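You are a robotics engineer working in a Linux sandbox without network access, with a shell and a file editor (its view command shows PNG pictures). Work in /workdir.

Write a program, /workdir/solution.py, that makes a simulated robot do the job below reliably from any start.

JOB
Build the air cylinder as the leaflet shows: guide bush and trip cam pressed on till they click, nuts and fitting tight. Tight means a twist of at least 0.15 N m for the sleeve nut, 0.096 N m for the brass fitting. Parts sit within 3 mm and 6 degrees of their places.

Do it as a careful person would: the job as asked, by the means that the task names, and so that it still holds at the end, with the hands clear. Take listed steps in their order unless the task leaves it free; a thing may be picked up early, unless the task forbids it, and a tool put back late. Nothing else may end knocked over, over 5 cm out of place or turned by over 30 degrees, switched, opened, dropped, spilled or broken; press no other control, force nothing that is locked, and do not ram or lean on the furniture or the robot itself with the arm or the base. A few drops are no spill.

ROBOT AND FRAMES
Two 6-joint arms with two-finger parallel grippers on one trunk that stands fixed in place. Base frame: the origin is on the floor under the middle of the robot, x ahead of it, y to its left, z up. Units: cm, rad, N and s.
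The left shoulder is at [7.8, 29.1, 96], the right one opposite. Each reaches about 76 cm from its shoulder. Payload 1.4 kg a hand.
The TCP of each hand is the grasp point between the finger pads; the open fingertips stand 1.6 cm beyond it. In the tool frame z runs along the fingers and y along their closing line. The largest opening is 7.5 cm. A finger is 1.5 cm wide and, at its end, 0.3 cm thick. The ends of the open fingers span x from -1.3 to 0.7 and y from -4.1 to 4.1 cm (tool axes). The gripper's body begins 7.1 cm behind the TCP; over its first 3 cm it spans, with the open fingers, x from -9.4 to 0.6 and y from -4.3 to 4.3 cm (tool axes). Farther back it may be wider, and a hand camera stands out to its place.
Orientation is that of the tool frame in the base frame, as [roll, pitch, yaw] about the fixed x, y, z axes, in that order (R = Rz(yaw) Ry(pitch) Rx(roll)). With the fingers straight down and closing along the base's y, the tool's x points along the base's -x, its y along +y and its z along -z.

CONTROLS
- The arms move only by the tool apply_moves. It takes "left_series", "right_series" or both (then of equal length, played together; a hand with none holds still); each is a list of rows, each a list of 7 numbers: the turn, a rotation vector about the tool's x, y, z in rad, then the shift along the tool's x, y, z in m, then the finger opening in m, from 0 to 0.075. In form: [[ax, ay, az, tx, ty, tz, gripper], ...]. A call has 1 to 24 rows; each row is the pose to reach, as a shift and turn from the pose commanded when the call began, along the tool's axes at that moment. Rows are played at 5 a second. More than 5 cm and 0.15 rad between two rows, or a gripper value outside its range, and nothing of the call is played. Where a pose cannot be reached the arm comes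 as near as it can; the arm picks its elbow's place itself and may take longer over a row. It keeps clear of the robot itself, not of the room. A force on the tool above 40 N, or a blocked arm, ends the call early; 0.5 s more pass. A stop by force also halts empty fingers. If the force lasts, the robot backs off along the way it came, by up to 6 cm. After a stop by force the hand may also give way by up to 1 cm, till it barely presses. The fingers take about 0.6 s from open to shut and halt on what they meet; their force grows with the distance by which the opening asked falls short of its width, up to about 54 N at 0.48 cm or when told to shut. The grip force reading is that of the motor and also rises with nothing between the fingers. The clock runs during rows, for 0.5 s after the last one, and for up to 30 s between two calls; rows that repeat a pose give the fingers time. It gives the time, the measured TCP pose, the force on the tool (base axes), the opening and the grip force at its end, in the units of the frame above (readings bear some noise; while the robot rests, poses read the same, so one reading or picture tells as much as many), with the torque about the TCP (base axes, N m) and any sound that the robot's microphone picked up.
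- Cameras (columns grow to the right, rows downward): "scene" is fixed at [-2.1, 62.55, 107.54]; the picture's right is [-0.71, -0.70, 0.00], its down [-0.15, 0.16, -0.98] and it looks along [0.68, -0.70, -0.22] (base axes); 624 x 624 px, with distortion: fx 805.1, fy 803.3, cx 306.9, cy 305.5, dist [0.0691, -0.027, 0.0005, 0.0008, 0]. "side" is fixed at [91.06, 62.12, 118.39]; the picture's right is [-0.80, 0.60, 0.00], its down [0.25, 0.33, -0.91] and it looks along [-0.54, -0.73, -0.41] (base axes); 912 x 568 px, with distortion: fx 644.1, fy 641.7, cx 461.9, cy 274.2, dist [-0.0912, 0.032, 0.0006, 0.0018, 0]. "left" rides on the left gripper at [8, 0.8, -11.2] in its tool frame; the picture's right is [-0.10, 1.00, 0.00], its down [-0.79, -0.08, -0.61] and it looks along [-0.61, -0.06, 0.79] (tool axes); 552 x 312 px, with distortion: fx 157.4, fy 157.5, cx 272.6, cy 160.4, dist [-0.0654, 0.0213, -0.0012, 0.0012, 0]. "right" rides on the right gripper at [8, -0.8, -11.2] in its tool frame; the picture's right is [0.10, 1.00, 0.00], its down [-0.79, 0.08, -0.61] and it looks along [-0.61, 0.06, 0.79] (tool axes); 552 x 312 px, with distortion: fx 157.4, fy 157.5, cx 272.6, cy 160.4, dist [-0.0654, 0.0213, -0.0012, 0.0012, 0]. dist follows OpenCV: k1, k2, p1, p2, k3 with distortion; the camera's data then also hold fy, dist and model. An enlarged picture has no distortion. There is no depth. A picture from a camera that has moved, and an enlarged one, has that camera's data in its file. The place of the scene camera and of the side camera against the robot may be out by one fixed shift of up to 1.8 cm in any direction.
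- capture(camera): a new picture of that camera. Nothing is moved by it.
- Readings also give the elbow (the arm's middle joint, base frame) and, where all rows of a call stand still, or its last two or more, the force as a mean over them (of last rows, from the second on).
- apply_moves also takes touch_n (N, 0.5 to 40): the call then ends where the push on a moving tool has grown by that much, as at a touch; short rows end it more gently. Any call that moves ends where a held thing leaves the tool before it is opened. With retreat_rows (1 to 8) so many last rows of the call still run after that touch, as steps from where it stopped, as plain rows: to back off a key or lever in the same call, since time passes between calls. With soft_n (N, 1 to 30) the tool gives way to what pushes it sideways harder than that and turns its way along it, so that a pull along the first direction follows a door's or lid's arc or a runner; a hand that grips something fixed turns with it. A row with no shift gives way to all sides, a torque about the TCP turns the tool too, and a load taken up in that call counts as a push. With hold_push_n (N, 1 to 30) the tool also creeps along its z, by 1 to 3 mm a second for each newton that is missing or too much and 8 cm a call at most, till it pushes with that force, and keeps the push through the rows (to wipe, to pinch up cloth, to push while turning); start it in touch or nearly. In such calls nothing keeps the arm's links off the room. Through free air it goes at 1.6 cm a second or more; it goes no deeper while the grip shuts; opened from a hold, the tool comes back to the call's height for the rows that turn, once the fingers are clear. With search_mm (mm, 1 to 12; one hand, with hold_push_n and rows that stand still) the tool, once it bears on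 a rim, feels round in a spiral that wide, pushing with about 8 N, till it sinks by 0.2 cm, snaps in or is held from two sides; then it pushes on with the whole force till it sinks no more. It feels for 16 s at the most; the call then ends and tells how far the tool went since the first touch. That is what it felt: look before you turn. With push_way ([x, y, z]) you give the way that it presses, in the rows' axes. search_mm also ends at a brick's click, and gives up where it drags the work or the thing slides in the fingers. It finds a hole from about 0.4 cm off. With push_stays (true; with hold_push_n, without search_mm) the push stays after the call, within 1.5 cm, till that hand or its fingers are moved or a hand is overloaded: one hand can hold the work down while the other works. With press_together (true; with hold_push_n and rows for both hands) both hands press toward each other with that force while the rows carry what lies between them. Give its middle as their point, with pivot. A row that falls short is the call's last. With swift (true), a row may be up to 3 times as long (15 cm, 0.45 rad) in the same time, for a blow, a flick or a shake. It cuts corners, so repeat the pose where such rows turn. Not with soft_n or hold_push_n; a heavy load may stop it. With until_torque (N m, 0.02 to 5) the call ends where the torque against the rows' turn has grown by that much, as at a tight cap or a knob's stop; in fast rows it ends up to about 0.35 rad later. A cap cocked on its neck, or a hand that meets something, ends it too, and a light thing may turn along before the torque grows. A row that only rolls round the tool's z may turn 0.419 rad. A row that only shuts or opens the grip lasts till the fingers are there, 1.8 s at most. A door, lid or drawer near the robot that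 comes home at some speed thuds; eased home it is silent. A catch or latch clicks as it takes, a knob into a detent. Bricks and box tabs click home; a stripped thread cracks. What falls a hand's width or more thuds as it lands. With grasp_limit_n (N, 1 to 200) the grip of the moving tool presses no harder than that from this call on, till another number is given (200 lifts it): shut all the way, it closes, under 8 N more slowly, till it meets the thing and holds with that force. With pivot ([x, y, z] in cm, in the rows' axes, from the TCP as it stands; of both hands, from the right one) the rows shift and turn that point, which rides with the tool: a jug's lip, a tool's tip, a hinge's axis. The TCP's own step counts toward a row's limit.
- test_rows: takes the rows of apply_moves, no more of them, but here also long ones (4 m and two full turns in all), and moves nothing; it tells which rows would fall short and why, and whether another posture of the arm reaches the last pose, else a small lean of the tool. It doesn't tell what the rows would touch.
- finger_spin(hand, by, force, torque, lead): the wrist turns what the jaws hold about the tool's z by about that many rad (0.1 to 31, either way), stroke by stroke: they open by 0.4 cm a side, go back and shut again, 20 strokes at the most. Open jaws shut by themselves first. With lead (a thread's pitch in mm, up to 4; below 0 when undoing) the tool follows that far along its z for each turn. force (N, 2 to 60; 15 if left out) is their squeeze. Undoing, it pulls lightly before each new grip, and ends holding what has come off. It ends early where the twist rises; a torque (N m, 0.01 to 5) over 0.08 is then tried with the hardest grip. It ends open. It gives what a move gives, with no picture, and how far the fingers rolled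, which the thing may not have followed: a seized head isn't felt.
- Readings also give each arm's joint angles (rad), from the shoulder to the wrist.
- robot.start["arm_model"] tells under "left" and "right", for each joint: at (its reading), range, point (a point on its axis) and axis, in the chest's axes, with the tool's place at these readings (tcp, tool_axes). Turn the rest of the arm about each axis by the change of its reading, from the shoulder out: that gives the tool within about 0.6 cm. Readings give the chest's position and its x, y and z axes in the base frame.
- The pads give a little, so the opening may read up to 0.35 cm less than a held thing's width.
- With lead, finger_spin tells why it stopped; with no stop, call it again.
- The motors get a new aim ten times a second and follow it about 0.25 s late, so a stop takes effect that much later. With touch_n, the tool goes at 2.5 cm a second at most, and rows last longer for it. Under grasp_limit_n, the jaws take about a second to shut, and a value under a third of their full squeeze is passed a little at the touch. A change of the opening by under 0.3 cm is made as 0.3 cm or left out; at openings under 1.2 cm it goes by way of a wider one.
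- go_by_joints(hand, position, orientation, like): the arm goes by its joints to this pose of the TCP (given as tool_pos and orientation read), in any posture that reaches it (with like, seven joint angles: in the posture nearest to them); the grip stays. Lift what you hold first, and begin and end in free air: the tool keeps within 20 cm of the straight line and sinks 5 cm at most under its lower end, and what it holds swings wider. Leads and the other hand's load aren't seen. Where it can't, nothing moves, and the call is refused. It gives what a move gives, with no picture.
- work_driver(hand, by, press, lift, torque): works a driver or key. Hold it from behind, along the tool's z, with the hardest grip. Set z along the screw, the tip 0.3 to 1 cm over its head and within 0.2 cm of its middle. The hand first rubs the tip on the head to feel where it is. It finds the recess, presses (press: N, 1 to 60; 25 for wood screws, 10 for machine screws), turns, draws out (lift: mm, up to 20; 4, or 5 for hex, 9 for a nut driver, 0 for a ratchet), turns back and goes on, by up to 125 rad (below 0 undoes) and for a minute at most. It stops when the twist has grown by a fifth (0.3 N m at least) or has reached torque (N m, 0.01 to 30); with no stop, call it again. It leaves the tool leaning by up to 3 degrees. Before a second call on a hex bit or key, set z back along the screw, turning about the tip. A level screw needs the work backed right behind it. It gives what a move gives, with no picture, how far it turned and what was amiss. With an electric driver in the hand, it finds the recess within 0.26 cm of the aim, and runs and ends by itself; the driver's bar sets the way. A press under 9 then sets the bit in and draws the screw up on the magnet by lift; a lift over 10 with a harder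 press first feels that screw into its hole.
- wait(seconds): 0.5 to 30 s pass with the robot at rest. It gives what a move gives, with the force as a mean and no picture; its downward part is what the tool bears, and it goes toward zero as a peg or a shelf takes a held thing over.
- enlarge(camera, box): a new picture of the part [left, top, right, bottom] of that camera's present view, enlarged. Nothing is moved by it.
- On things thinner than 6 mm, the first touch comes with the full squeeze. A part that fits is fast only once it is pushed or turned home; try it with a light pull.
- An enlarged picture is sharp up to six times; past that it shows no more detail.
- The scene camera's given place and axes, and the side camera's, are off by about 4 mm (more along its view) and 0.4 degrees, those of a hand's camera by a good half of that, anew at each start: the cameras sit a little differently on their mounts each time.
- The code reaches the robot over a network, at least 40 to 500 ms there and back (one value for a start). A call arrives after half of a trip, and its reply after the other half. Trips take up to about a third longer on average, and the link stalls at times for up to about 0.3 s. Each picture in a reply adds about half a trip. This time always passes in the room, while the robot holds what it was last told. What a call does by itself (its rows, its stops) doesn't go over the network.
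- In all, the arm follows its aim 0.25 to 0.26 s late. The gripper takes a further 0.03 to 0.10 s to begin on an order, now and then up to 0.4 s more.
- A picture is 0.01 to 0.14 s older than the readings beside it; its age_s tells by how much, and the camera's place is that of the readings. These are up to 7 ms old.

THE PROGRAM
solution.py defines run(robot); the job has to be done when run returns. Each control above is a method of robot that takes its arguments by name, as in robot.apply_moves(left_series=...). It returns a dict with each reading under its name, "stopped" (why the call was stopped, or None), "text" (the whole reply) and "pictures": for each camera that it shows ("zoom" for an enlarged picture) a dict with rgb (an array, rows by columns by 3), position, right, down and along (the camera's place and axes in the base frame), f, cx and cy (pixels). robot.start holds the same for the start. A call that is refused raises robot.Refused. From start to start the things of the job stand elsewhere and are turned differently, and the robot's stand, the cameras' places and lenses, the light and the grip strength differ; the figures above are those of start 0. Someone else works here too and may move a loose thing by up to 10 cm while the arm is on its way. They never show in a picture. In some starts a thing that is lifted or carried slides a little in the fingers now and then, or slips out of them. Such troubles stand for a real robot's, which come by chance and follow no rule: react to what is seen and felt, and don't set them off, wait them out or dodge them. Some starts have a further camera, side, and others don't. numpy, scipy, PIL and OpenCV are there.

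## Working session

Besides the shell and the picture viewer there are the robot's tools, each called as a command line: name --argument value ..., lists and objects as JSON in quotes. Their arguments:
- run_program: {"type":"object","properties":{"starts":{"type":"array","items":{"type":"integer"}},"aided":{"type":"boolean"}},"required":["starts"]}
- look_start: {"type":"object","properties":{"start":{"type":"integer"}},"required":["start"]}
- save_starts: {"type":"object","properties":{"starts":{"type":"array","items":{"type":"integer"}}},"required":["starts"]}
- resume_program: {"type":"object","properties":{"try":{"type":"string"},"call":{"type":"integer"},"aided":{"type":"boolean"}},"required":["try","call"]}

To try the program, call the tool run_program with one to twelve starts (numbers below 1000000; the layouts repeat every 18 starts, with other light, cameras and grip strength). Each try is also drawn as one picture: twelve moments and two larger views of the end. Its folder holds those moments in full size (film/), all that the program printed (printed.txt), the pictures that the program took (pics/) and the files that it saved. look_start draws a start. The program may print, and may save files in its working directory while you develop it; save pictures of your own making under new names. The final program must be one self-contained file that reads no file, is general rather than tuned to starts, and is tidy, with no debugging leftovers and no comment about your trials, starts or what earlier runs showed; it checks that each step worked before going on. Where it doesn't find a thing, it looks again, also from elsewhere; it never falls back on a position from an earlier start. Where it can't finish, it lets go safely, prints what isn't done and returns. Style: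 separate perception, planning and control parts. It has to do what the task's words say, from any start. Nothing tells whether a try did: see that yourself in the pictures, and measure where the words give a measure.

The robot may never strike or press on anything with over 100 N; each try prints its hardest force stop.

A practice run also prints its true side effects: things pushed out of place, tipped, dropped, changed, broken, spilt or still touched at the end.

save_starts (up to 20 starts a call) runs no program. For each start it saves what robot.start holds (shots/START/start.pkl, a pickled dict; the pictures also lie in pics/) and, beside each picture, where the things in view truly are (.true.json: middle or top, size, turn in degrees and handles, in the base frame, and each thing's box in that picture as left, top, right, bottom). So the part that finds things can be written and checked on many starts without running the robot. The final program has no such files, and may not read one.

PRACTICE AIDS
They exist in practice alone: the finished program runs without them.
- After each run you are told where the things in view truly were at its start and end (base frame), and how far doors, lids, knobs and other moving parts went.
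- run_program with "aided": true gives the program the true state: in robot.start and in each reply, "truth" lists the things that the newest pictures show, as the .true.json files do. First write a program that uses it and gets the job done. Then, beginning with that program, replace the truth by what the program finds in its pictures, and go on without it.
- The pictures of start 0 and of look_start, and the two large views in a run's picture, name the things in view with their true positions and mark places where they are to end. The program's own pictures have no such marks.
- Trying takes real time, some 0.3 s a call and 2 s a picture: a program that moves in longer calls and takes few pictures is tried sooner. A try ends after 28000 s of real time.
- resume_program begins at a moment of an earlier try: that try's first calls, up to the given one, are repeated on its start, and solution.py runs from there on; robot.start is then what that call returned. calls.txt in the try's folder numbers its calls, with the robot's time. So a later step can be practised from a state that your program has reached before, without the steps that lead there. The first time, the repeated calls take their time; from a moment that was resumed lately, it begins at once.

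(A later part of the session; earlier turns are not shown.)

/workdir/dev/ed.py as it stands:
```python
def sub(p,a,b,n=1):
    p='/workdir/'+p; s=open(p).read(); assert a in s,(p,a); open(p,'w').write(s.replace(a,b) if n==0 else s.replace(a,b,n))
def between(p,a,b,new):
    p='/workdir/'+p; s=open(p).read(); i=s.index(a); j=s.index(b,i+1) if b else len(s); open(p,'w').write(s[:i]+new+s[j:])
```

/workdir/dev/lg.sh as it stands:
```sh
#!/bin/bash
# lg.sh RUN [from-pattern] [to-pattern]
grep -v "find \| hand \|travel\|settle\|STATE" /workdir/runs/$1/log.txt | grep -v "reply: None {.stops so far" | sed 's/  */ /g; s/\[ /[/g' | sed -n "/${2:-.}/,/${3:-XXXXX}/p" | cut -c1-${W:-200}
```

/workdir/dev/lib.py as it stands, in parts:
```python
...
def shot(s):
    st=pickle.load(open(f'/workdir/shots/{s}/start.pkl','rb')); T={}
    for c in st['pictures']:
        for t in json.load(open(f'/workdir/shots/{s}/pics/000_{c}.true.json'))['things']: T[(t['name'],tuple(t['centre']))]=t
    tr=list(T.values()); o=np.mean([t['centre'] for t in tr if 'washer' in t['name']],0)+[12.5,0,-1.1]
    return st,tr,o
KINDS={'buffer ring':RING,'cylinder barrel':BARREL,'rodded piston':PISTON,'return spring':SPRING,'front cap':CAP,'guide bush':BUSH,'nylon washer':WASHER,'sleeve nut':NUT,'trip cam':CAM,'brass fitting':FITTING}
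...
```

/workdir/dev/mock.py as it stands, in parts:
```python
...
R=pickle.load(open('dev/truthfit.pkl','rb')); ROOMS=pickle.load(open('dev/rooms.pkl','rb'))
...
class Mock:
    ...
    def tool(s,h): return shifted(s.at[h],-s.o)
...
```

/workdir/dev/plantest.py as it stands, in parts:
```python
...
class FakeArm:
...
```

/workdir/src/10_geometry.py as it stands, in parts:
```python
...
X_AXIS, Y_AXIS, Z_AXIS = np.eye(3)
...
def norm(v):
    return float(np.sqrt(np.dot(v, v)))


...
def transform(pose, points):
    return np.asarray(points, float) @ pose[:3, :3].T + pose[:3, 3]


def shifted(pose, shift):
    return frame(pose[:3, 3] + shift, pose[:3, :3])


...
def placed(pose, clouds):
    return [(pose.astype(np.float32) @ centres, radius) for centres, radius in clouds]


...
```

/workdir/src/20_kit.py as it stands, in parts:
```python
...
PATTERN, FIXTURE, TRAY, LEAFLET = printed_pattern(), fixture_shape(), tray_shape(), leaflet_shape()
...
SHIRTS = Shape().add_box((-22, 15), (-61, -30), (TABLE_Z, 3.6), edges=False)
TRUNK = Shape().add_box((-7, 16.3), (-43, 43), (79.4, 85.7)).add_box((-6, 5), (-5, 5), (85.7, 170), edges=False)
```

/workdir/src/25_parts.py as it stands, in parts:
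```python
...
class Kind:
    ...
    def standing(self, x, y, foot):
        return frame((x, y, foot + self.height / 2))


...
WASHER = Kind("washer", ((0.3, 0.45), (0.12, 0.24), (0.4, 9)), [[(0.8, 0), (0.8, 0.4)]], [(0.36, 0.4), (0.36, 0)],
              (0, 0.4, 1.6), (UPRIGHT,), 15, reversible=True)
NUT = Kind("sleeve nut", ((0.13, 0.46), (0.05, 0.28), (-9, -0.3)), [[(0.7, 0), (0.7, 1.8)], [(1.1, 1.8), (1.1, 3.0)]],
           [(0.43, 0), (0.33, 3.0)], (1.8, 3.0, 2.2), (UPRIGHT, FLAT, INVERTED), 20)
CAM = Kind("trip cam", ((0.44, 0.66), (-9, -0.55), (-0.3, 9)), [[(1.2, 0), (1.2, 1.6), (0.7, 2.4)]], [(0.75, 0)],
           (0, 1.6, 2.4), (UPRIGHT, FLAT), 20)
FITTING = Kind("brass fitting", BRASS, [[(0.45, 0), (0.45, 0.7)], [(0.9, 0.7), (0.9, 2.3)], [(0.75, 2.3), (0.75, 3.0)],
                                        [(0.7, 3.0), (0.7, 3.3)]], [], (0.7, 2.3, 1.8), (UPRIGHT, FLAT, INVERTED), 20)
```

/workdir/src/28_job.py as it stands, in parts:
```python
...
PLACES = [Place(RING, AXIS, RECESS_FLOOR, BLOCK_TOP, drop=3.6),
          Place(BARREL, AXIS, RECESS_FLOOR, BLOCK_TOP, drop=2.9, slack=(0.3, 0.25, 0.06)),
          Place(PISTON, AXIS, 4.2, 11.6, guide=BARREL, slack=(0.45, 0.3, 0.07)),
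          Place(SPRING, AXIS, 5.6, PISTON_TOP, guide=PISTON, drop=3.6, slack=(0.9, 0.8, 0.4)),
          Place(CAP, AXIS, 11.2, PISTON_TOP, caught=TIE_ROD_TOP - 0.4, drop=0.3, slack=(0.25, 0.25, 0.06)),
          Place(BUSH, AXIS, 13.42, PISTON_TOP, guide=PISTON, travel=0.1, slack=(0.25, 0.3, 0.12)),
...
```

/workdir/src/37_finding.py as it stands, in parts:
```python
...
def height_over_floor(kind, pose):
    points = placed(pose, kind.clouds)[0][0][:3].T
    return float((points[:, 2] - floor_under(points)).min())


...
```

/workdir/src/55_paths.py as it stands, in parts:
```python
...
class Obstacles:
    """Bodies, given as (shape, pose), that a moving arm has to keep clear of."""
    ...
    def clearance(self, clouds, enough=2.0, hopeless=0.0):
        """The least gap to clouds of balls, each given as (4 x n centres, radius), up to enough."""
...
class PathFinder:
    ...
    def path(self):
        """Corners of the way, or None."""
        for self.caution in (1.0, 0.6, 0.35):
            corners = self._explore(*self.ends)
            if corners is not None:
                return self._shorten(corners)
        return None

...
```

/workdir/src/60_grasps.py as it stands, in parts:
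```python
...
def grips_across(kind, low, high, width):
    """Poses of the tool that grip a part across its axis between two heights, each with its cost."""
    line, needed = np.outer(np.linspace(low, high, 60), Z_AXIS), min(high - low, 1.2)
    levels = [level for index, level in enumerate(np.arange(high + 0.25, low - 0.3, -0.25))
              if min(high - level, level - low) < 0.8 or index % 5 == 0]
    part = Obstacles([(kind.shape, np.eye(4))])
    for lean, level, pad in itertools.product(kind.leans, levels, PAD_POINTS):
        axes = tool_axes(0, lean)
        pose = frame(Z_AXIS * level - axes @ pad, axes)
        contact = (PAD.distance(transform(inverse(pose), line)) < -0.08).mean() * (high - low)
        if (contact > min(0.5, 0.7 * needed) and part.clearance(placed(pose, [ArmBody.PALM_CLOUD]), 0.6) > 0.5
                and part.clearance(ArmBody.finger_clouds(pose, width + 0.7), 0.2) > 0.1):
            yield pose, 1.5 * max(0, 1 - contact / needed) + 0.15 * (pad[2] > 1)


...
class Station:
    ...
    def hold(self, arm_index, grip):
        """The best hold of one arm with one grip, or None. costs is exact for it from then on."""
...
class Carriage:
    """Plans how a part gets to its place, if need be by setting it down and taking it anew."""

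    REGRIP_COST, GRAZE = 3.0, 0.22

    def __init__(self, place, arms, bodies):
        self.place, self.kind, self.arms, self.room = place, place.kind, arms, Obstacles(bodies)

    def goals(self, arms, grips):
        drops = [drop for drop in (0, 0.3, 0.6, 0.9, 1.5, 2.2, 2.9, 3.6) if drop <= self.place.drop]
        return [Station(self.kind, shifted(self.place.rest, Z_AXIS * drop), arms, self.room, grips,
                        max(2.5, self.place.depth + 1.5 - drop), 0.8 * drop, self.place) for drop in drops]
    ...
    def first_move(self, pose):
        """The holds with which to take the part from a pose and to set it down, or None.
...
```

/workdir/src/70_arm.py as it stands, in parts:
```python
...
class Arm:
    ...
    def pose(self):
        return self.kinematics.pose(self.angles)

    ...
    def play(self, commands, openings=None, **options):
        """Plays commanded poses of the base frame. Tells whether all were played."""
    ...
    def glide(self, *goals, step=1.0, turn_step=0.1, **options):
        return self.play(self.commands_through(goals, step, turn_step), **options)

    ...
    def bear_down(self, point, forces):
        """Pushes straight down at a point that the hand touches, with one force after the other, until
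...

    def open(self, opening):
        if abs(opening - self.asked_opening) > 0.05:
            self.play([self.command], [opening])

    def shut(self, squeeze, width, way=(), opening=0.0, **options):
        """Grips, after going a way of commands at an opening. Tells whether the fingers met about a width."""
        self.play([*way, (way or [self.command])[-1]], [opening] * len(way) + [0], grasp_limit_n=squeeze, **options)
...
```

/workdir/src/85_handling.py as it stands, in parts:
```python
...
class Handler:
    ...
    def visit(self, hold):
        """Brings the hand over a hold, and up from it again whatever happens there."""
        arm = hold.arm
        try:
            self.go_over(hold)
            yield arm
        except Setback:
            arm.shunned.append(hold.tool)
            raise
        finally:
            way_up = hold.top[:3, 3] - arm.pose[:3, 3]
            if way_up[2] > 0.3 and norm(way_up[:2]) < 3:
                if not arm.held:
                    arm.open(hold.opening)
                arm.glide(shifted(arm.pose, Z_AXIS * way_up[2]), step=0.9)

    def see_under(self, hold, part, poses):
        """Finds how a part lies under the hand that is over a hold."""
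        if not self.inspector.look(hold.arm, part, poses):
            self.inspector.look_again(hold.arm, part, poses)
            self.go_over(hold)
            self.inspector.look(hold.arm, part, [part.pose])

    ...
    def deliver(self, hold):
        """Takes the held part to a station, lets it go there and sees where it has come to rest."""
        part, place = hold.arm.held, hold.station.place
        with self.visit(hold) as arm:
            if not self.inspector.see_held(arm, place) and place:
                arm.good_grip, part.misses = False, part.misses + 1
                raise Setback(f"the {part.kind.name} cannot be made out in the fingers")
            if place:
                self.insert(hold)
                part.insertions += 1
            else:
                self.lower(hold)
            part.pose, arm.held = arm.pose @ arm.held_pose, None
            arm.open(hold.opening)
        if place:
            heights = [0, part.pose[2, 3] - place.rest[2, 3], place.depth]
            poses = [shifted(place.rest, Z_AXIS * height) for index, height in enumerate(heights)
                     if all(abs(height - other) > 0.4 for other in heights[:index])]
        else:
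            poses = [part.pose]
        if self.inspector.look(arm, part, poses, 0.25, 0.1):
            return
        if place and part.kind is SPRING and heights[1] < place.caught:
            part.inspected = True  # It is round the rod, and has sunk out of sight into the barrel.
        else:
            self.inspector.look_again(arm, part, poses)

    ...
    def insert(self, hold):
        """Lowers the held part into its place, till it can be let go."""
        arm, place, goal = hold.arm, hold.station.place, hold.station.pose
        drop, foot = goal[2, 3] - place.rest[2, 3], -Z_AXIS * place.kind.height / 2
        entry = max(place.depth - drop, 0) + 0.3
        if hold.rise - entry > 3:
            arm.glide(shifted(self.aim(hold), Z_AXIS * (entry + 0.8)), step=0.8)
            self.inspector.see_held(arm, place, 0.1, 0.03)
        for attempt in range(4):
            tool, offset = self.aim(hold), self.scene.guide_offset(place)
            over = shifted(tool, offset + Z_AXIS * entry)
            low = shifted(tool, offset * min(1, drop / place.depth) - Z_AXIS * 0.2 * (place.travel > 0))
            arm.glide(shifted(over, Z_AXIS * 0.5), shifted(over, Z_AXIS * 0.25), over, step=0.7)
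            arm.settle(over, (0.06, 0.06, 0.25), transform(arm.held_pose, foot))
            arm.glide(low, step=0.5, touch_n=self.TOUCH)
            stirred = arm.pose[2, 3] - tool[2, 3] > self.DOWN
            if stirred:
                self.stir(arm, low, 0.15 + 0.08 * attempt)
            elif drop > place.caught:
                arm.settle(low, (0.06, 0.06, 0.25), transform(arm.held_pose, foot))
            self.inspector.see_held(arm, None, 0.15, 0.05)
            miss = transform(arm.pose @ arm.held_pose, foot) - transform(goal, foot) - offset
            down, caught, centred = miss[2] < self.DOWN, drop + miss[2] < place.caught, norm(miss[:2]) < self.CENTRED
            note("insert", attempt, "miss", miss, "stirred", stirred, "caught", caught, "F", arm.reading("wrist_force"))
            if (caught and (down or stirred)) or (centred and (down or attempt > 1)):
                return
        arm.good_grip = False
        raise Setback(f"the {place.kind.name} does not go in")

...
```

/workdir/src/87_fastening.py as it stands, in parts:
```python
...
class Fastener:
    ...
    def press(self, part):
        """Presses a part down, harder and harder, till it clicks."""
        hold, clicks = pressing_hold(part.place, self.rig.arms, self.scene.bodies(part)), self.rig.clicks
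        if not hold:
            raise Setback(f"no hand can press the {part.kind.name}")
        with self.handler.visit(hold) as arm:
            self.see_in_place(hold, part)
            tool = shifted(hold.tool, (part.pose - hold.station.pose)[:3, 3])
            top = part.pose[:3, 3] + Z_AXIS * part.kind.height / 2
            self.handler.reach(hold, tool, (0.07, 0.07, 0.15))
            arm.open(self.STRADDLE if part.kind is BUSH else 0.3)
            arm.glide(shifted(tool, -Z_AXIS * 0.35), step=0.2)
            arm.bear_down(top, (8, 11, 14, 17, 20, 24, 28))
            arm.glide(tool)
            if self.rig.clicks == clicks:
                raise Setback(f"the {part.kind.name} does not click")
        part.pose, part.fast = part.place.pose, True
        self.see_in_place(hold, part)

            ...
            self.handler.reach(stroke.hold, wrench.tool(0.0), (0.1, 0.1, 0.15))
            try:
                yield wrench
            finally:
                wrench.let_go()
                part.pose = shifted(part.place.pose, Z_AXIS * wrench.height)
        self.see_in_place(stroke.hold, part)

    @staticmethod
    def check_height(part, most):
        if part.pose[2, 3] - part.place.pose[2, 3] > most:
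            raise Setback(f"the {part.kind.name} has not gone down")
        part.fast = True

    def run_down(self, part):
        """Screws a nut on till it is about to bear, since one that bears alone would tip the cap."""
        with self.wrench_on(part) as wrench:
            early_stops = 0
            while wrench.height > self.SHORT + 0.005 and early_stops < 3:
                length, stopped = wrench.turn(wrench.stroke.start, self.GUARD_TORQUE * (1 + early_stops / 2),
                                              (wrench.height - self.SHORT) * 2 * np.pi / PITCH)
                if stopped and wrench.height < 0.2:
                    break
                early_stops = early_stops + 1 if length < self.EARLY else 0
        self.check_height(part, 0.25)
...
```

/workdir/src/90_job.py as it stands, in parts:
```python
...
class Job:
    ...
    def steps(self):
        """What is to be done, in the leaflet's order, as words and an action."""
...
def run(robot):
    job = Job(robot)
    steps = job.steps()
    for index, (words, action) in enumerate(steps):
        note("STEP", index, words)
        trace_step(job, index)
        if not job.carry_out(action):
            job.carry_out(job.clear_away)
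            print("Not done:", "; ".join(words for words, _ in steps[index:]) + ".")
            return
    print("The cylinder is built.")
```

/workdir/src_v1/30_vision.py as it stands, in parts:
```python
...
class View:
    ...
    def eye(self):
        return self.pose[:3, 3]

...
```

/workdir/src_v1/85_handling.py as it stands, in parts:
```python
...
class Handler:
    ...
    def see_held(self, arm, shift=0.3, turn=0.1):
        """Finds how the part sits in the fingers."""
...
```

```bash
cd /workdir; W=150 dev/lg.sh 020_start0 "STEP 1 " "STEP 6 " | grep -v "grip width\|check " | head -150
```

```text
 253 70 #54 STEP 1 put in a buffer ring
 253 70 #54 misfit buffer ring 95.30 
 268 70 #54 PLAN buffer ring 9.8 [r t49 l50 r2 c0.1 at [-16.8 16.9 0.5]] [r t50 l50 r2 c1.4 at [0. -6.2 3.6]]
 297 114 #61 lying buffer ring merit 1.18 [0.003 0.002 -0.003 0.006 0. 0.001] | at [-16.79 16.9 0.5 ] tilt 0.1 | true [-16.8 16.9 0.5] tilt 0
 317 129 #69 held buffer ring merit 1.18 n 845 [-0.005 0.001 0.009 0. -0. -0. ] | at [-0.02 -6.42 6.23] tilt 0.4 | true [0. -6.4 6.2] tilt 1
 329 137 #77 lying buffer ring merit 1.15 [-0.034 0.05 -0.082 0.005 -0.009 0.002] | at [-0.07 -6.27 3.7 ] tilt 0.1 | true [-0.1 -6.2 3.7] tilt 0
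 329 137 #77 misfit buffer ring 25.07 
 337 137 #77 PLAN buffer ring 4.7 [r t62 l63 r2 c1.2 at [-0.1 -6.3 3.7]] [r t62 l63 r12 c2.7 at [0. 0. 5.2]]
 347 149 #82 lying buffer ring merit 1.23 [0.005 -0.002 0.002 -0.001 -0. 0. ] | at [-0.07 -6.27 3.7 ] tilt 0.1 | true [-0.1 -6.2 3.7] tilt 0
 366 165 #92 held buffer ring merit 0.86 n 1027 [0.039 -0.021 -0.065 -0.006 -0.002 0.012] | at [-0.04 -0.08 17.83] tilt 0.5 | true [0. -0.1 17.8] tilt
 378 173 #97 held buffer ring merit 1.09 n 793 [0.03 0.035 -0.038 0.001 0.001 -0.003] | at [-0. -0.05 6.44] tilt 0.5 | true [0. -0. 6.4] tilt 1
 389 182 #105 held buffer ring merit 1.07 n 792 [0.003 0.009 -0.004 0. 0. -0. ] | at [0.06 0.01 5.25] tilt 0.5 | true [0.1 -0. 5.2] tilt 0
 389 182 #105 insert 0 miss [0.057 0.013 0.048] stirred False caught False F [-0.7, -0.1, 0.8]
 396 189 #111 lying buffer ring merit 1.06 [0.045 0.009 -0.002 -0. 0. 0. ] | at [0.04 0.01 3.7 ] tilt 0.0 | true [0. -0. 3.7] tilt 0
 396 189 #111 misfit buffer ring 0.18 IN
 396 189 #111 STEP 2 put in a barrel
 397 189 #111 misfit barrel 83.92 
 405 189 #111 PLAN barrel 3.8 [l t49 l50 r2 c0.1 at [-7.6 24. 4.2]] [l t50 l50 r10 c3.2 at [0. 0. 10.3]]
 420 206 #118 lying barrel merit 0.88 [0.01 0.005 0.05 -0.004 0.003 0.002] | at [-7.59 24.01 4.21] tilt 0.2 | true [-7.6 24. 4.2] tilt 0
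 431 220 #122 reply: stopped in row 12 (left hand): the held thing left the tool; the commanded pose is now the measured one {'heard': 'thud'}
 433 222 #123 SETBACK the barrel slipped out of the fingers
 521 278 #176 misfit barrel 64.26 
 533 278 #176 PLAN barrel 8.8 [l t51 l-40 r12 c0.1 at [11.4 15.5 2.2]] [l t51 l-40 r4 c0.7 at [-2.5 -22.5 2.2]]
 562 316 #182 lying barrel merit 0.87 [-0.015 0.003 0.033 0.001 -0.001 -0.002] | at [11.41 15.53 2.19] tilt 89.9 | true [11.4 15.6 2.2] tilt 90
 580 333 #187 reply: stopped in row 6 (left hand): the held thing left the tool; the commanded pose is now the measured one {}
 583 336 #188 SETBACK the barrel slipped out of the fingers
 675 389 #240 misfit barrel 74.73 
 693 389 #240 PLAN barrel 9.2 [l t50 l-40 r4 c0.3 at [8.7 20.6 2.2]] [l t50 l-40 r2 c0.2 at [-16. 15. 2.2]]
 721 424 #246 lying barrel merit 0.78 [-0.026 -0.002 0.01 0.001 0. -0.002] | at [8.72 20.64 2.18] tilt 89.9 | true [8.8 20.7 2.2] tilt 90
 743 440 #255 held barrel merit 0.92 n 1213 [-0.163 0.017 -0.14 -0. -0.001 -0.001] | at [-15.84 15.12 4.83] tilt 90.0 | true [-15.9 15.1 4.8] tilt 90
 758 450 #263 lying barrel merit 1.00 [-0.011 0.039 -0.018 0.002 0.002 -0. ] | at [-16.03 15.11 2.18] tilt 90.0 | true [-16. 15.1 2.2] tilt 90
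 758 450 #263 misfit barrel 73.43 
 771 450 #263 PLAN barrel 5.4 [l t42 l50 r4 c0.1 at [-16. 15.1 2.2]] [l t50 l50 r10 c4.6 at [0. 0. 10.3]]
 790 470 #269 lying barrel merit 0.99 [-0.004 -0.004 -0.004 -0. 0.001 -0. ] | at [-16.03 15.11 2.18] tilt 90.0 | true [-16. 15.1 2.2] tilt 90
 811 488 #279 held barrel merit 1.08 n 1283 [0.048 -0.066 -0.082 -0. -0.003 0.001] | at [-0.27 -0.19 20.3 ] tilt 0.1 | true [-0.3 -0.2 20.3] tilt 180
 820 494 #284 held barrel merit 1.09 n 1183 [-0.001 0.045 0.053 0.003 0.001 -0.004] | at [-0.2 0.03 11.4 ] tilt 0.1 | true [-0.2 0.1 11.4] tilt 180
 831 501 #291 held barrel merit 1.01 n 1169 [-0.007 -0. 0.01 0.001 0. -0.001] | at [-0. 0.02 10.34] tilt 0.2 | true [0. -0. 10.3] tilt 180
 831 501 #291 insert 0 miss [-0.005 0.012 0.045] stirred False caught False F [1.3, -1.6, -0.1]
 840 508 #297 lying barrel merit 1.05 [0.021 -0.037 -0.041 -0.003 -0.003 0. ] | at [0.02 -0.04 7.36] tilt 0.2 | true [0. -0. 7.4] tilt 180
 840 508 #297 misfit barrel 0.16 IN
 840 508 #297 STEP 3 put in a piston
 840 508 #297 misfit piston 36.82 
 840 508 #297 PLAN piston 0.3 [l t60 l60 r2 c0.2 at [12. 11.4 6.3]] [l t59 l60 r12 c0.1 at [0. 0. 10.4]]
 851 517 #303 lying piston merit 0.70 [0.014 -0.01 0.021 0.002 0.003 0.001] | at [12.02 11.4 6.32] tilt 0.1 | true [12. 11.4 6.2] tilt 0
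 870 531 #311 held piston merit 0.90 n 1101 [-0.156 0.01 -0.128 -0. 0.003 -0. ] | at [-0.31 0.35 22.08] tilt 1.0 | true [-0.3 0.4 22. ] tilt 1
 870 531 #311 guide barrel merit 0.00 n 0 [0. 0. 0. 0. 0. 0.] | at [0.02 -0.04 7.36] tilt 0.2 | true [0. -0. 7.4] tilt 180
 880 538 #316 held piston merit 0.86 n 1227 [0.013 0.018 -0.01 0.001 -0.002 -0.003] | at [-0.02 0.1 18.78] tilt 0.4 | true [0. 0.1 18.7] tilt 1
 880 538 #316 guide barrel merit 0.00 n 0 [0. 0. 0. 0. 0. 0.] | at [0.02 -0.04 7.36] tilt 0.2 | true [0. -0. 7.4] tilt 180
 902 551 #324 held piston merit 0.96 n 175 [-0.093 -0.013 -0.091 0.002 0.006 -0.003] | at [0.19 -0.03 10.61] tilt 0.9 | true [0.2 -0. 10.4] tilt 1
 902 551 #324 insert 0 miss [0.102 0.05 0.207] stirred False caught True F [-0.6, -0.8, 0.3]
 912 559 #330 lying piston merit 1.23 [0.127 0.005 0.007 0.001 0.004 0. ] | at [0.13 0. 10.41] tilt 0.2 | true [0.1 -0. 10.4] tilt 0
 912 559 #330 misfit piston 0.28 IN
 912 559 #330 STEP 4 put in a spring
 912 559 #330 misfit spring 10.93 
 914 559 #330 PLAN spring 3.9 [l t60 l60 r6 c1.1 at [9.7 1.8 3. ]] [l t59 l60 r11 c2.2 at [0. 0. 10.]]
 925 569 #336 lying spring merit 0.65 [-0.018 -0.073 -0.091 -0.061 0.032 -0.001] | at [9.65 1.72 2.89] tilt 3.4 | true [9.7 1.8 3. ] tilt 0
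 946 586 #345 held spring merit 0.64 n 504 [-0.064 0.04 -0.211 -0.002 0.047 0.003] | at [-0.11 0.19 20.92] tilt 3.0 | true [-0.1 0.2 20.9] tilt 4
 946 586 #345 guide piston merit 0.93 n 48 [-0.049 -0.051 -0.023 -0.004 0.003 0. ] | at [0.08 -0.05 10.38] tilt 0.4 | true [0.1 -0. 10.4] tilt 0
 965 600 #353 held spring merit 0.48 n 89 [0.062 -0.04 0.121 0.02 -0.053 -0.035] | at [0.13 -0.09 9.95] tilt 3.2 | true [0.1 -0. 10.1] tilt 2
 967 600 #353 held spring merit 0.47 n 81 [0.109 -0.077 -0.05 0.026 0.017 -0.05 ] | at [-0.02 0.01 9.99] tilt 3.8 | true [0.1 -0. 10.1] tilt 2
 967 600 #353 insert 0 miss [-0.05 0.051 0.013] stirred False caught True F [0.5, -0.1, 0.6]
 979 609 #359 lying spring merit 0.91 [0.196 -0.04 -0.117 0.202 -0.062 0.007] | at [0.2 -0.04 8.43] tilt 12.1 | true [0.2 -0. 8.6] tilt 0
 979 609 #359 misfit spring 0.53 IN
 979 609 #359 STEP 5 put in a front cap
 979 609 #359 misfit front cap 104.59 
 979 609 #359 PLAN front cap 2.3 [l t50 l50 r2 c0.1 at [6.2 25.4 1.6]] [l t50 l50 r7 c2.2 at [0. 0. 12.8]]
 996 617 #365 lying front cap merit 0.82 [-0.013 -0.007 -0.001 -0.001 0.003 -0.005] | at [6.19 25.39 1.59] tilt 0.0 | true [6.2 25.4 1.6] tilt 0
1029 635 #374 held front cap merit 0.49 n 2293 [0.16 0.067 0.027 -0.004 0.018 0.005] | at [-0.19 0.27 19.33] tilt 1.9 | true [-0.1 0.3 19.3] tilt 1
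1034 635 #374 held front cap merit 0.49 n 2295 [0.161 0.071 0.026 -0.005 0.018 0.005] | at [-0.19 0.27 19.33] tilt 1.8 | true [-0.1 0.3 19.3] tilt 1
1034 635 #374 SETBACK the front cap cannot be made out in the fingers
1034 635 #374 FROM HAND front cap rests [l t49 l50 r2 c0.1 at [-1. 24. 1.6]]
1064 648 #379 held front cap merit 0.77 n 2711 [-0.064 0.001 -0.047 0.002 0.001 0.001] | at [-1.15 23.81 3.75] tilt 0.5 | true [-1.2 23.8 3.7] tilt 0
1084 660 #387 lying front cap merit 0.83 [-0.02 -0.138 -0.065 0.003 -0.007 -0.002] | at [-0.94 23.94 1.6 ] tilt 0.1 | true [-0.9 24. 1.6] tilt 0
1084 660 #387 misfit front cap 95.83 
1084 660 #387 PLAN front cap 3.9 [l t50 l50 r2 c0.1 at [-0.9 23.9 1.6]] [l t50 l50 r7 c3.8 at [0. 0. 12.8]]
1099 668 #392 lying front cap merit 0.85 [0.004 -0.001 -0.003 -0. 0. -0. ] | at [-0.93 23.94 1.6 ] tilt 0.1 | true [-0.9 24. 1.6] tilt 0
1127 684 #400 held front cap merit 0.76 n 2415 [0.159 -0.006 0.002 -0.005 0.004 -0.005] | at [-0.44 0.37 19.44] tilt 1.2 | true [-0.4 0.4 19.4] tilt 1
1165 698 #408 held front cap merit 0.68 n 1963 [-0.014 0.005 0.019 0.003 -0.003 0.003] | at [0.04 -0.05 12.82] tilt 0.4 | true [0. -0. 12.8] tilt 1
1165 698 #408 insert 0 miss [0.026 -0.052 0.023] stirred False caught True F [-4.2, 2.8, -1.1]
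1192 707 #414 lying front cap merit 0.78 [0.002 -0.058 -0.001 0. -0. -0.01 ] | at [0. -0.06 12.8 ] tilt 0.0 | true [0. -0. 12.8] tilt 0
1192 707 #414 misfit front cap 0.23 IN
1192 707 #414 STEP 6 press on the guide bush
```

```bash
cd /workdir; export OMP_NUM_THREADS=1 OPENBLAS_NUM_THREADS=1; python3 - <<'E'
import sys; sys.path.insert(0,'dev')
from ed import *
sub('src/60_grasps.py','''    levels = [level for index, level in enumerate(np.arange(high + 0.25, low - 0.3, -0.25))''','''    levels = [level for index, level in enumerate(np.arange(high + 0.25, low - 0.3, -min(0.25, needed / 4)))''')
sub('src/60_grasps.py','REGRIP_COST, GRAZE = 3.0, 0.22','REGRIP_COST, GRAZE = 3.0, 0.25')
sub('src/70_arm.py','''    def open(self, opening):
        if abs(opening - self.asked_opening) > 0.05:
            self.play([self.command], [opening])
''','''    def open(self, opening):
        """Sets the opening of the fingers. Tells whether they got that far apart."""
        if abs(opening - self.asked_opening) > 0.05:
            self.play([self.command], [opening])
        return self.opening > opening - 0.45
''')
sub('src/85_handling.py','''                if not arm.held:
                    arm.open(hold.opening)
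                arm.glide''','''                if not arm.held and not arm.open(hold.opening):
                    self.free_fingers(hold)
                arm.glide''')
sub('src/85_handling.py','''    def see_under(self''','''    @staticmethod
    def free_fingers(hold):
        """Takes fingers that have opened against something back to where they have room, or else eases them off it."""
        arm = hold.arm
        arm.glide(shifted(hold.tool, Z_AXIS * max(0.0, arm.pose[2, 3] - hold.tool[2, 3])), step=0.3)
        if not arm.open(hold.opening):
            arm.open(max(arm.opening - 0.3, hold.width + 0.1))

    def see_under(self''')
sub('src/85_handling.py','''            if not self.inspector.see_held(arm, place) and place:
''','''            if not any(self.inspector.see_held(arm, place) for _ in range(2)) and place:
''')
sub('src/85_handling.py','''            self.inspector.see_held(arm, None, 0.15, 0.05)
''','''            self.inspector.see_held(arm, None, 0.15, 0.05)
''')
sub('src/90_job.py','''            print("Not done:", "; ".join(words for words, _ in steps[index:]) + ".")''','''            left = collections.Counter(words for words, _ in steps[index:-1] or steps[-1:])
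            print("Not done:", "; ".join(words + f" ({count} times)" * (count > 1) for words, count in left.items()) + ".")''')
E
cat src/00_head.py; sed -n 1,200p dev/mock.py | head -150
```

```text
"""Builds the tie-rod air cylinder of the leaflet.

Lengths are in cm and angles in rad. Unless a name says otherwise, poses are 4 x 4 matrices in
the kit frame: its origin is on the mat under the cylinder's axis, z points up, and the air
port lies toward -y.
"""
import contextlib
import copy
import functools
import itertools

import cv2
import numpy as np
from scipy.ndimage import gaussian_filter1d
from scipy.sparse.csgraph import dijkstra
from scipy.spatial import ConvexHull
from scipy.spatial.transform import Rotation

"""Kinematic mock robot with truth-patched perception: python3 dev/mock.py FAULTS layout..."""
exec(open('dev/lib.py').read())
import traceback, io, warnings; warnings.simplefilter('ignore')
R=pickle.load(open('dev/truthfit.pkl','rb')); ROOMS=pickle.load(open('dev/rooms.pkl','rb'))
LOG=[None]; W=[None]
def note(*a): print('%4.0f #%d'%(W[0].t,W[0].calls),*a,file=LOG[0],flush=True)
def trace_call(*a): pass
def trace_truth(*a): return ''
def trace_survey(*a): W[0].surveys+=1
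def trace_step(j,i): W[0].job=j
def describe(h):
    g=inverse(h.station.pose)@h.tool; lean=np.degrees(np.arctan2(g[:3,2]@cross(g[:3,1],Z_AXIS),-g[2,2]))
    return '[%s t%d l%d r%.0f c%.1f at %s]'%(h.arm.side[0],np.degrees(np.arccos(-h.tool[2,2])),round(lean),h.rise,h.cost,h.station.pose[:3,3].round(1))
class Thing:
    def __init__(s,kind,pose): s.kind,s.pose,s.place,s.height,s.clicked,s.tight=kind,pose,None,0,False,0
def perched(t): return t.place is not None or (norm(t.pose[:2,3])<9 and height_over_floor(t.kind,t.pose)>1.6)
class Mock:
    class Refused(Exception): pass
    def __init__(s,layout,faults,seed):
        s.start,tr,s.o=shot(layout); s.faults=faults; s.rng=np.random.default_rng(seed); s.t=0; s.calls=0; s.surveys=0; s.hits={}; s.events=[]
        s.things=[Thing(KINDS[r[0]],r[1].copy()) for r in R[18+layout]]
        s.room=[(FIXTURE,np.eye(4)),(SHIRTS,np.eye(4)),*zip((TRUNK,TRAY,LEAFLET),ROOMS[18+layout])]
        s.cmd={h:rpose(s.start,h) for h in('left','right')}; s.at=dict(s.cmd); s.w={h:7.5 for h in s.cmd}; s.held={h:None for h in s.cmd}
        s.chain={h:Chain(s.start['arm_model'][h],np.array(s.start['chest position'],float)) for h in s.cmd}
        s.body={h:ArmBody(Kinematics(s.chain[h],s.o),np.copysign(.8,s.chain[h].base[1])) for h in s.cmd}
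        s.mount={h:inverse(s.cmd[h])@camera_pose(s.start['pictures'][h]) for h in s.cmd}
    def tool(s,h): return shifted(s.at[h],-s.o)
    def reply(s,stopped=None,**k):
        s.calls+=1; s.t+=0.2
        r=dict(stopped=stopped,text='',time_s=s.t,**k)
        for h in s.cmd:
            r.update({h+'_tool_pos':s.at[h][:3,3].tolist(),h+'_orientation':Rotation.from_matrix(s.at[h][:3,:3]).as_euler('xyz').tolist(),h+'_grip_width':s.w[h],h+'_gripper_force':0,h+'_wrist_force':[0,0,0],h+'_torque':[0,0,0]})
        return r
    def capture(s,camera): s.camera=camera; return s.reply(pictures={camera:s.start['pictures'][camera]})
    def enlarge(s,camera,box):
        p=s.start['pictures'][camera]; assert 0<=box[0]<box[2]<=p['rgb'].shape[1] and 0<=box[1]<box[3]<=p['rgb'].shape[0],box
        k=p['rgb'].shape[1]/(box[2]-box[0]); return s.reply(pictures={'zoom':dict(rgb=p['rgb'],f=p['f']*k,cx=(p['cx']-box[0])*k,cy=(p['cy']-box[1])*k)})
    def wait(s,seconds): s.t+=seconds; return s.reply()
    def scatter(s,t,near,r):
        others=Obstacles(s.room+[(q.kind.shape,q.pose) for q in s.things if q is not t])
        for i in range(999):
            xy=np.clip(near[:2]+s.rng.uniform(-1,1,2)*r*(1+i/100),(-18,-26),(9,26))
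            p=frame((*xy,0),rotation(Z_AXIS*s.rng.uniform(0,7))@rotation(Y_AXIS*s.rng.choice(t.kind.rests)))
            p=shifted(p,-Z_AXIS*height_over_floor(t.kind,p))
            if others.clearance(placed(p,t.kind.clouds))>0.6: t.pose=p; return
    def release(s,h,lost=False):
        t,rel=s.held[h]; s.held[h]=None
        if t.place: return
        for pl in PLACES:
            foot=transform(t.pose,-Z_AXIS*np.sign(t.pose[2,2])*t.kind.height/2)
            if pl.kind is t.kind and norm((foot-pl.rest[:3,3])[:2])<0.3 and abs(t.pose[2,2])>.98 and not any(q.place is pl for q in s.things) and (not lost or foot[2]<pl.mouth):
                if s.rng.random()<s.faults and t.kind in(WASHER,NUT,BUSH): t.pose=shifted(pl.rest,Z_AXIS*pl.depth+[0.2,0,0]); s.events.append('perch '+t.kind.name); note('EVENT',s.events[-1]); return
                t.place,t.height,t.pose=pl,pl.travel,pl.rest; return
        if lost or height_over_floor(t.kind,t.pose)>1.2 and t.kind is not RING: s.scatter(t,t.pose[:3,3],6)
        elif t.kind is not RING or t.pose[2,3]<3: t.pose=shifted(t.pose,-Z_AXIS*height_over_floor(t.kind,t.pose))
    def close(s,h):
        T=s.tool(h); s.w[h]=0; best=None
        for t in s.things:
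            P=transform(inverse(T)@t.pose,t.kind.clouds[0][0][:3].T); P=P[(PAD.distance(P)<0)&(np.abs(P[:,1])<s.open/2+.05)]
            if len(P)>1 and np.ptp(P[:,1])>0.3 and (not best or np.ptp(P[:,1])>np.ptp(best[1][:,1])): best=t,P
        if best:
            t,P=best; s.w[h]=np.ptp(P[:,1])-0.05; mid=(P[:,1].max()+P[:,1].min())/2
            if t.place and not t.place.travel: t.place=None
            if not t.place: t.pose=shifted(t.pose,-T[:3,1]*mid)
            s.held[h]=t,inverse(T)@t.pose
    def apply_moves(s,left_series=None,right_series=None,touch_n=None,swift=False,until_torque=None,grasp_limit_n=None):
        h='left' if left_series else 'right'; rows=np.array(left_series or right_series); assert 1<=len(rows)<=24 and np.isfinite(rows).all()
        poses=[s.cmd[h]@frame(r[3:6]*100,rotation(r[:3])) for r in rows]
        for a,b,r in zip([s.cmd[h]]+poses,poses,rows):
            d=difference(b,a); k=3 if swift else 1
            if norm(d[:3])>5*k or norm(d[3:])>.15*k or not 0<=r[6]<=.075: s.events.append('REFUSED %s %s'%(d,r[6])); raise s.Refused('row too long')
        extra={}; s.t+=0.5
        if len(rows)>8 and not s.held[h] and s.rng.random()<s.faults/3 and s.surveys:
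            t=min((t for t in s.things if not t.place),key=lambda t:norm(t.pose[:3,3]+s.o-poses[-1][:3,3]),default=None)
            if t and norm(t.pose[:3,3]-s.tool(h)[:3,3])>15 and norm(t.pose[:3,3]+s.o-poses[-1][:3,3])<12 and not perched(t): s.scatter(t,t.pose[:3,3],s.rng.choice([1,7])); s.events.append('moved '+t.kind.name); note('EVENT',s.events[-1])
        for i,(p,r) in enumerate(zip(poses,rows)):
            s.t+=0.2; before=s.at[h]; s.cmd[h]=p; q=s.chain[h].angles(p)
            if s.chain[h].leeway(q)<0: extra[h+' hand out of reach']=''; s.events.append('REACH %s'%q.round(2)); s.cmd[h]=before; continue
            s.at[h]=p
            if r[6]*100>s.w[h]+.01:
                if s.held[h]: s.release(h)
                s.w[h]=r[6]*100
            elif not s.held[h] and r[6]*100<s.w[h]:
                if r[6]==0: s.open=s.w[h]; s.close(h); s.t+=.6
                else: s.w[h]=r[6]*100
            if s.held[h]:
                t,rel=s.held[h]; new=s.tool(h)@rel
                if t.place and t.place.twist:
                    turn=-difference(p,before)[5]; t.height-=turn*PITCH/2/np.pi
                    if norm((new-t.place.pose)[:2,3])>.45: s.events.append('SIDE %.2f'%norm((new-t.place.pose)[:2,3]))
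                    stop=t.height<0; t.height=max(t.height,0); t.pose=shifted(t.place.pose,Z_AXIS*t.height)
                    if until_torque and turn>0.01 and (stop or s.rng.random()<s.faults/10):
                        t.tight=max(t.tight,until_torque*stop); s.cmd[h]=p; return s.reply('stopped: the torque grew by the amount asked; the commanded pose is now the measured one')
                elif t.place:
                    sink=t.pose[2,3]-new[2,3]; s.at[h]=shifted(p,Z_AXIS*sink)
                    if sink>1.2 and not t.clicked: t.clicked=True; t.pose=t.place.pose; extra['heard']='snap'
                    if touch_n and sink*15>touch_n: s.cmd[h]=s.at[h]; return s.reply("stopped: the commanded pose now lies on the row's line",**extra)
                else:
                    for pl in PLACES:
                        foot,old=(transform(x,-Z_AXIS*t.kind.height/2) for x in(new,t.pose)); off=norm((foot-pl.rest[:3,3])[:2])
                        floor=pl.mouth if off>.17 and old[2]>pl.mouth-.01 else pl.rest[2,3]-t.kind.height/2
                        if pl.kind is t.kind and off<.8 and foot[2]<floor:
                            s.at[h]=shifted(p,Z_AXIS*(floor-foot[2])); new=s.tool(h)@rel
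                            if touch_n and (floor-foot[2])*15>touch_n: t.pose=new; s.cmd[h]=s.at[h]; return s.reply("stopped: the commanded pose now lies on the row's line")
                    t.pose=new; moving=norm(difference(p,before))>.05
                    if moving and s.rng.random()<s.faults/60:
                        s.release(h,True); s.w[h]=0; s.cmd[h]=p; s.events.append('drop '+t.kind.name); note('EVENT',s.events[-1]); return s.reply('stopped: the held thing left the tool; the commanded pose is now the measured one')
                    if moving and s.rng.random()<s.faults/40:
                        s.held[h]=t,moved(rel,s.rng.normal(size=6)*[.2,0,.2,0,.12,0]); s.events.append('slide '+t.kind.name); note('EVENT',s.events[-1])
            if i%2==0 or i==len(rows)-1:
                mine=s.held[h] and s.held[h][0]; q=s.chain[h].angles(s.at[h])
                load=placed(s.held[h][1],mine.kind.clouds) if mine and not mine.place and norm(mine.pose[:2,3])>9 else []
                clouds=s.body[h].clouds(q,s.w[h]+.1,load)
                gap=Obstacles(s.room+[(MAT,np.eye(4)),(TABLE,np.eye(4))]+[(t.kind.shape,t.pose) for t in s.things if t is not mine]).clearance(clouds,0.1,-9)
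                if gap<-.15: s.hits[s.calls+1]=min(s.hits.get(s.calls+1,0),round(gap,2))
        return s.reply(**extra)
def find_kit(views): return W[0].o
def find_room(views,o): return W[0].room[2:]
def fit_mount(p,o,mount): return Fit(mount,None,1,1)
def find_pose(self,views,information,doubt,**b):
    w=W[0]; c=views[0].camera
    return Fit(w.tool(c)@w.mount[c] if c in w.mount else views[0].pose,np.diag([.03]*3+[.001]*3)**2,500,400)
Eyes.find_pose=find_pose
def nearest_pose(kind,t,pose):
    true=t.pose@FLIP if kind.reversible and t.pose[:3,2]@pose[:3,2]<0 else t.pose
    return carried_along(kind,pose,true)@pose
def refit(kind,pose,views,occluders,shift,turn,axes=None):
    w=W[0]; t=min((t for t in w.things if t.kind is kind),key=lambda t:norm(t.pose[:3,3]-pose[:3,3])); true=nearest_pose(kind,t,pose); d=difference(true,pose)
    if norm(d[:3])<3*np.max(shift)+.1 and norm(d[3:])<3*np.max(turn)+.05 and w.rng.random()>w.faults/4:
        k=4 if w.rng.random()<w.faults else 1
        return Fit(moved(true,w.rng.normal(size=6)*([.03*k]*3+[.005]*3)),np.eye(6)*1e-4,300,200),0.85
    return Fit(pose,np.eye(6),300,50),0.3
class PartFinder:
    def __init__(s,views,bodies,perched=False): s.bodies,s.perched=list(bodies),perched
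    def find(s,kind,count):
        P=[t.pose for t in W[0].things if t.kind is kind and perched(t)==s.perched and not any(b is kind.shape and norm(p[:3,3]-t.pose[:3,3])<1 for b,p in s.bodies) and W[0].rng.random()>W[0].faults/3][:count]
        s.bodies+=[(kind.shape,p) for p in P]; return P
def job(a):
    layout,faults=a; seed=int(os.environ.get('SEED',0))*100+layout
    os.makedirs('/tmp/mock',exist_ok=True); LOG[0]=open(f'/tmp/mock/{layout}.txt','w'); w=W[0]=Mock(layout,faults,seed); T0=time.time(); out=io.StringIO()
    try:
        with contextlib.redirect_stdout(out): run(w)
    except Exception: out.write(traceback.format_exc())
    bad=[t.kind.name for t in w.things if not t.place or (t.place.twist and t.tight<t.place.twist) or (t.place.travel and not t.place.twist and not t.clicked)]
    print(layout,'%.0fs sim %.0fs calls %d surveys %d'%(time.time()-T0,w.t,w.calls,w.surveys),'BAD' if bad else 'ok',bad,'hits',w.hits,w.events,'\n   ',out.getvalue().replace('Setback: ','').replace('\n',' ' if 'Traceback' not in out.getvalue() else '\n'),flush=True)
if __name__=='__main__':
    import multiprocessing as mp
    with mp.Pool(2) as p: p.map(job,[(int(a),float(sys.argv[1])) for a in sys.argv[2:]],1)
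```

```bash
cd /workdir; export OMP_NUM_THREADS=1 OPENBLAS_NUM_THREADS=1; python3 - <<'E'
import sys; sys.path.insert(0,'dev')
from ed import *
sub('src/00_head.py','import contextlib','import collections\nimport contextlib')
sub('dev/mock.py','''            s.at[h]=p
            if r[6]''','''            s.at[h]=p
            for t in s.things:
                if t.place and t.place.travel and not t.place.twist and not s.held[h] and s.w[h]<1.7:
                    tips=transform(shifted(before,-s.o),[(-.6,0,1.6),(.49,0,1.6)]); tip=tips[tips[:,2].argmin()]; top=t.pose[2,3]+t.kind.height/2
                    if norm(tips[:,:2].mean(0))<1 and abs(tip[2]-top)<.25 and p[2,3]<before[2,3]-1e-3:
                        s.at[h]=before
                        if before[2,3]-p[2,3]>2.2 and not t.clicked: t.clicked=True; t.pose=t.place.pose; extra['heard']='snap'
            if r[6]''')
sub('src/87_fastening.py','arm.bear_down(top, (8, 11, 14, 17, 20, 24, 28))','arm.bear_down(top, (14, 18, 22, 26, 30))')
E
cat > dev/washtest.py <<'E'
exec(open('dev/plantest.py').read().split("def job")[0])
def job(s):
    st,tr,o=shot(s%18); arms=[FakeArm(st,h,o) for h in('left','right')]; out=[]; rng=np.random.default_rng(s)
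    room=[(FIXTURE,np.eye(4)),(SHIRTS,np.eye(4)),*zip((TRUNK,TRAY,LEAFLET),ROOMS[s])]
    bodies=room+[(pl.kind.shape,pl.pose) for pl in PLACES[:6]]+[(KINDS[r[0]].shape,r[1]) for r in R[s] if KINDS[r[0]] in (NUT,CAM,FITTING)]
    O=Obstacles(bodies); pl=PLACES[6+s%4]
    poses=[WASHER.standing(2.15,0,13.2),WASHER.standing(0,-2.15,13.2),WASHER.standing(3.8,1,1.42),WASHER.standing(-2,6,1.42),WASHER.standing(0,-4.5,3.14)]
    while len(poses)<11:
        p=WASHER.standing(rng.uniform(-22,14),rng.uniform(-14,14),0); p=shifted(p,-Z_AXIS*height_over_floor(WASHER,p))
        if O.clearance(placed(p,WASHER.clouds))>0.05: poses.append(p)
    for p in poses:
        t0=time.time(); C=Carriage(pl,arms,bodies); h=C.first_move(p)
        out.append('%s %s %.0fs'%(p[:3,3].round(0).astype(int).tolist(),'NONE' if not h else '%dx t%d%s'%(len(C.log),np.degrees(np.arccos(-h[0].tool[2,2])),'g'*int(h[0].station.pose[2,3]-p[2,3]>.1)),time.time()-t0))
    print(s%18,int(o[0]),'; '.join(out),flush=True)
import multiprocessing as mp
with mp.Pool(2) as p: p.map(job,[18,20,22,25,23,19],1)
E
timeout 560 python3 dev/washtest.py
```

```text
2 54 [2, 0, 13] NONE 24s; [0, -2, 13] 1x t50g 6s; [4, 1, 2] NONE 4s; [-2, 6, 2] 1x t50g 1s; [0, -4, 3] 1x t50g 3s; [-12, -1, 0] 1x t50g 1s; [-18, 1, 0] NONE 4s; [-7, -12, 0] 1x t50g 1s; [-18, 14, 0] 1x t50g 1s; [-20, 9, 0] 1x t40 1s; [7, -14, 0] 1x t50g 1s
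0 59 [2, 0, 13] NONE 28s; [0, -2, 13] 1x t90g 9s; [4, 1, 2] NONE 5s; [-2, 6, 2] 1x t50g 1s; [0, -4, 3] NONE 13s; [-8, 6, 0] 1x t50g 1s; [-12, -12, 0] 1x t50g 1s; [13, 2, 0] NONE 4s; [-11, 7, 0] 1x t50g 1s; [11, 11, 0] 1x t50g 1s; [12, -13, 0] 1x t50g 1s
7 44 [2, 0, 13] 1x t10g 12s; [0, -2, 13] 1x t19g 13s; [4, 1, 2] NONE 6s; [-2, 6, 2] 1x t0g 1s; [0, -4, 3] 1x t19g 9s; [-16, -14, 0] 1x t0g 1s; [-14, -4, 0] 1x t0g 1s; [-22, -9, -1] 1x t0g 1s; [14, 8, 0] 1x t40 1s; [-18, -8, 0] 1x t0g 1s; [6, 12, 0] 1x t50g 1s
4 49 [2, 0, 13] NONE 43s; [0, -2, 13] 1x t50g 14s; [4, 1, 2] NONE 6s; [-2, 6, 2] 1x t50g 1s; [0, -4, 3] 1x t50g 10s; [-9, -8, 0] 1x t50g 1s; [-19, 4, 0] 1x t50g 1s; [-5, 14, 0] 1x t50g 1s; [9, 9, 0] 1x t50g 1s; [-20, 2, 0] 1x t9 2s; [0, -13, 0] 1x t50g 1s
5 39 [2, 0, 13] 1x t10g 18s; [0, -2, 13] 1x t10g 18s; [4, 1, 2] NONE 9s; [-2, 6, 2] 1x t50g 1s; [0, -4, 3] 1x t50g 15s; [-17, -11, 0] 1x t0g 1s; [-15, -8, 0] 1x t0g 1s; [-7, -4, 0] 1x t50g 1s; [-20, -1, 0] 1x t0g 2s; [-11, -3, 0] 1x t0g 1s; [-21, 4, -1] 1x t0g 1s
1 39 [2, 0, 13] 1x t10g 22s; [0, -2, 13] 1x t50g 23s; [4, 1, 2] NONE 9s; [-2, 6, 2] 1x t50g 1s; [0, -4, 3] 1x t50g 17s; [-7, 12, 0] 1x t50g 1s; [-11, 6, 0] 1x t50g 1s; [6, 1, 0] NONE 4s; [-11, 12, 0] 1x t50g 1s; [11, -2, 0] 1x t50g 1s; [-7, 3, 0] 1x t50g 1s
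```

```bash
cd /workdir; export OMP_NUM_THREADS=1 OPENBLAS_NUM_THREADS=1; timeout 570 python3 dev/mock.py 0 1 6 3 0 2>&1 | cut -c1-600
```

```text
6 116s sim 1632s calls 1111 surveys 1 ok [] hits {262: -0.71, 263: -0.32, 303: -0.3, 304: -0.16, 983: -0.15} [] 
    The cylinder is built. 
1 148s sim 1527s calls 1022 surveys 1 ok [] hits {188: -0.98, 907: -0.44, 908: -0.72} [] 
    The cylinder is built. 
0 80s sim 1688s calls 1154 surveys 1 ok [] hits {263: -0.94, 264: -0.85, 1049: -0.57, 1050: -0.58} [] 
    The cylinder is built. 
3 208s sim 1554s calls 1033 surveys 1 ok [] hits {184: -0.19, 263: -0.53, 264: -0.59, 615: -0.22} [] 
    The cylinder is built. 
```

```bash
cd /workdir; export OMP_NUM_THREADS=1 OPENBLAS_NUM_THREADS=1; for a in "1 18" "3 18" "3 61" "6 30" "0 26"; do set -- $a; echo "== $1"; grep -E "#$2[0-9] " /tmp/mock/$1.txt | sed 's/  */ /g' | cut -c1-170; done
```

```text
== 1
 170 #181 hand left doubt 0.36 share 0.80 found 400 [ 0. -0. 0. 0. 0. 0.]
 171 #183 lying front cap merit 0.85 [ 0.026 -0.027 -0.082 -0.005 0. -0.015] 
 180 #186 settle left [-0. 0. 0.07]
 181 #187 grip width 5.78 of 5.80 force 0
 188 #189 travel left 2 q [-0.181 0.826 1.525 0.912 0.328 -1.208] lag [-0. 0. 0. -0. 0. -0.]
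== 3
 179 #180 hand right doubt 0.25 share 0.80 found 400 [ 0. -0. 0. -0. 0. 0.]
 179 #181 lying spring merit 0.85 [ 0.025 -0.03 0.009 0. 0.002 0.006] 
 183 #183 settle right [-0. -0. 0.07]
 184 #184 grip width 2.35 of 2.40 force 0
 190 #186 travel right 3 q [ 0.599 -0.168 2.445 -0.352 -0.175 -0.065] lag [ 0. 0. 0. -0. -0. 0.]
 191 #188 hand right doubt 0.34 share 0.80 found 400 [-0. -0. -0. 0. -0. -0.]
== 3
 902 #610 hand right doubt 0.17 share 0.80 found 400 [ 0. -0. -0. -0. -0. 0.]
 902 #612 lying sleeve nut merit 0.85 [-0.056 0.006 0.015 -0.003 -0.005 -0.005] 
 911 #615 settle right [-0. 0. 0.07]
 912 #616 grip width 2.15 of 2.20 force 0
 923 #619 travel right 3 q [ 0.735 0.366 2.34 0.512 0.341 -1.346] lag [ 0. 0. 0. 0. -0. 0.]
== 6
 283 #300 hand right doubt 0.26 share 0.80 found 400 [ 0. -0. -0. 0. 0. 0.]
 283 #302 lying washer merit 0.85 [-0.007 0.01 -0.057 -0.005 -0.005 -0.003] 
 285 #303 settle right [ 0. -0. 0.07]
 287 #304 grip width 1.54 of 1.60 force 0
 298 #307 travel right 3 q [ 0.178 1.049 0.681 1.264 -0.685 1.802] lag [-0. 0. 0. 0. -0. 0.]
 298 #309 hand right doubt 0.20 share 0.80 found 400 [ 0. 0. 0. -0. 0. 0.]
== 0
 243 #260 settle right [0. 0. 0.07]
 247 #263 bear 14 F [0, 0, 0] T [0, 0, 0] at [-3.832 -2.671 12.3 ] 1 
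 254 #269 hand right doubt 0.20 share 0.80 found 400 [ 0. 0. 0. 0. -0. -0.]
```

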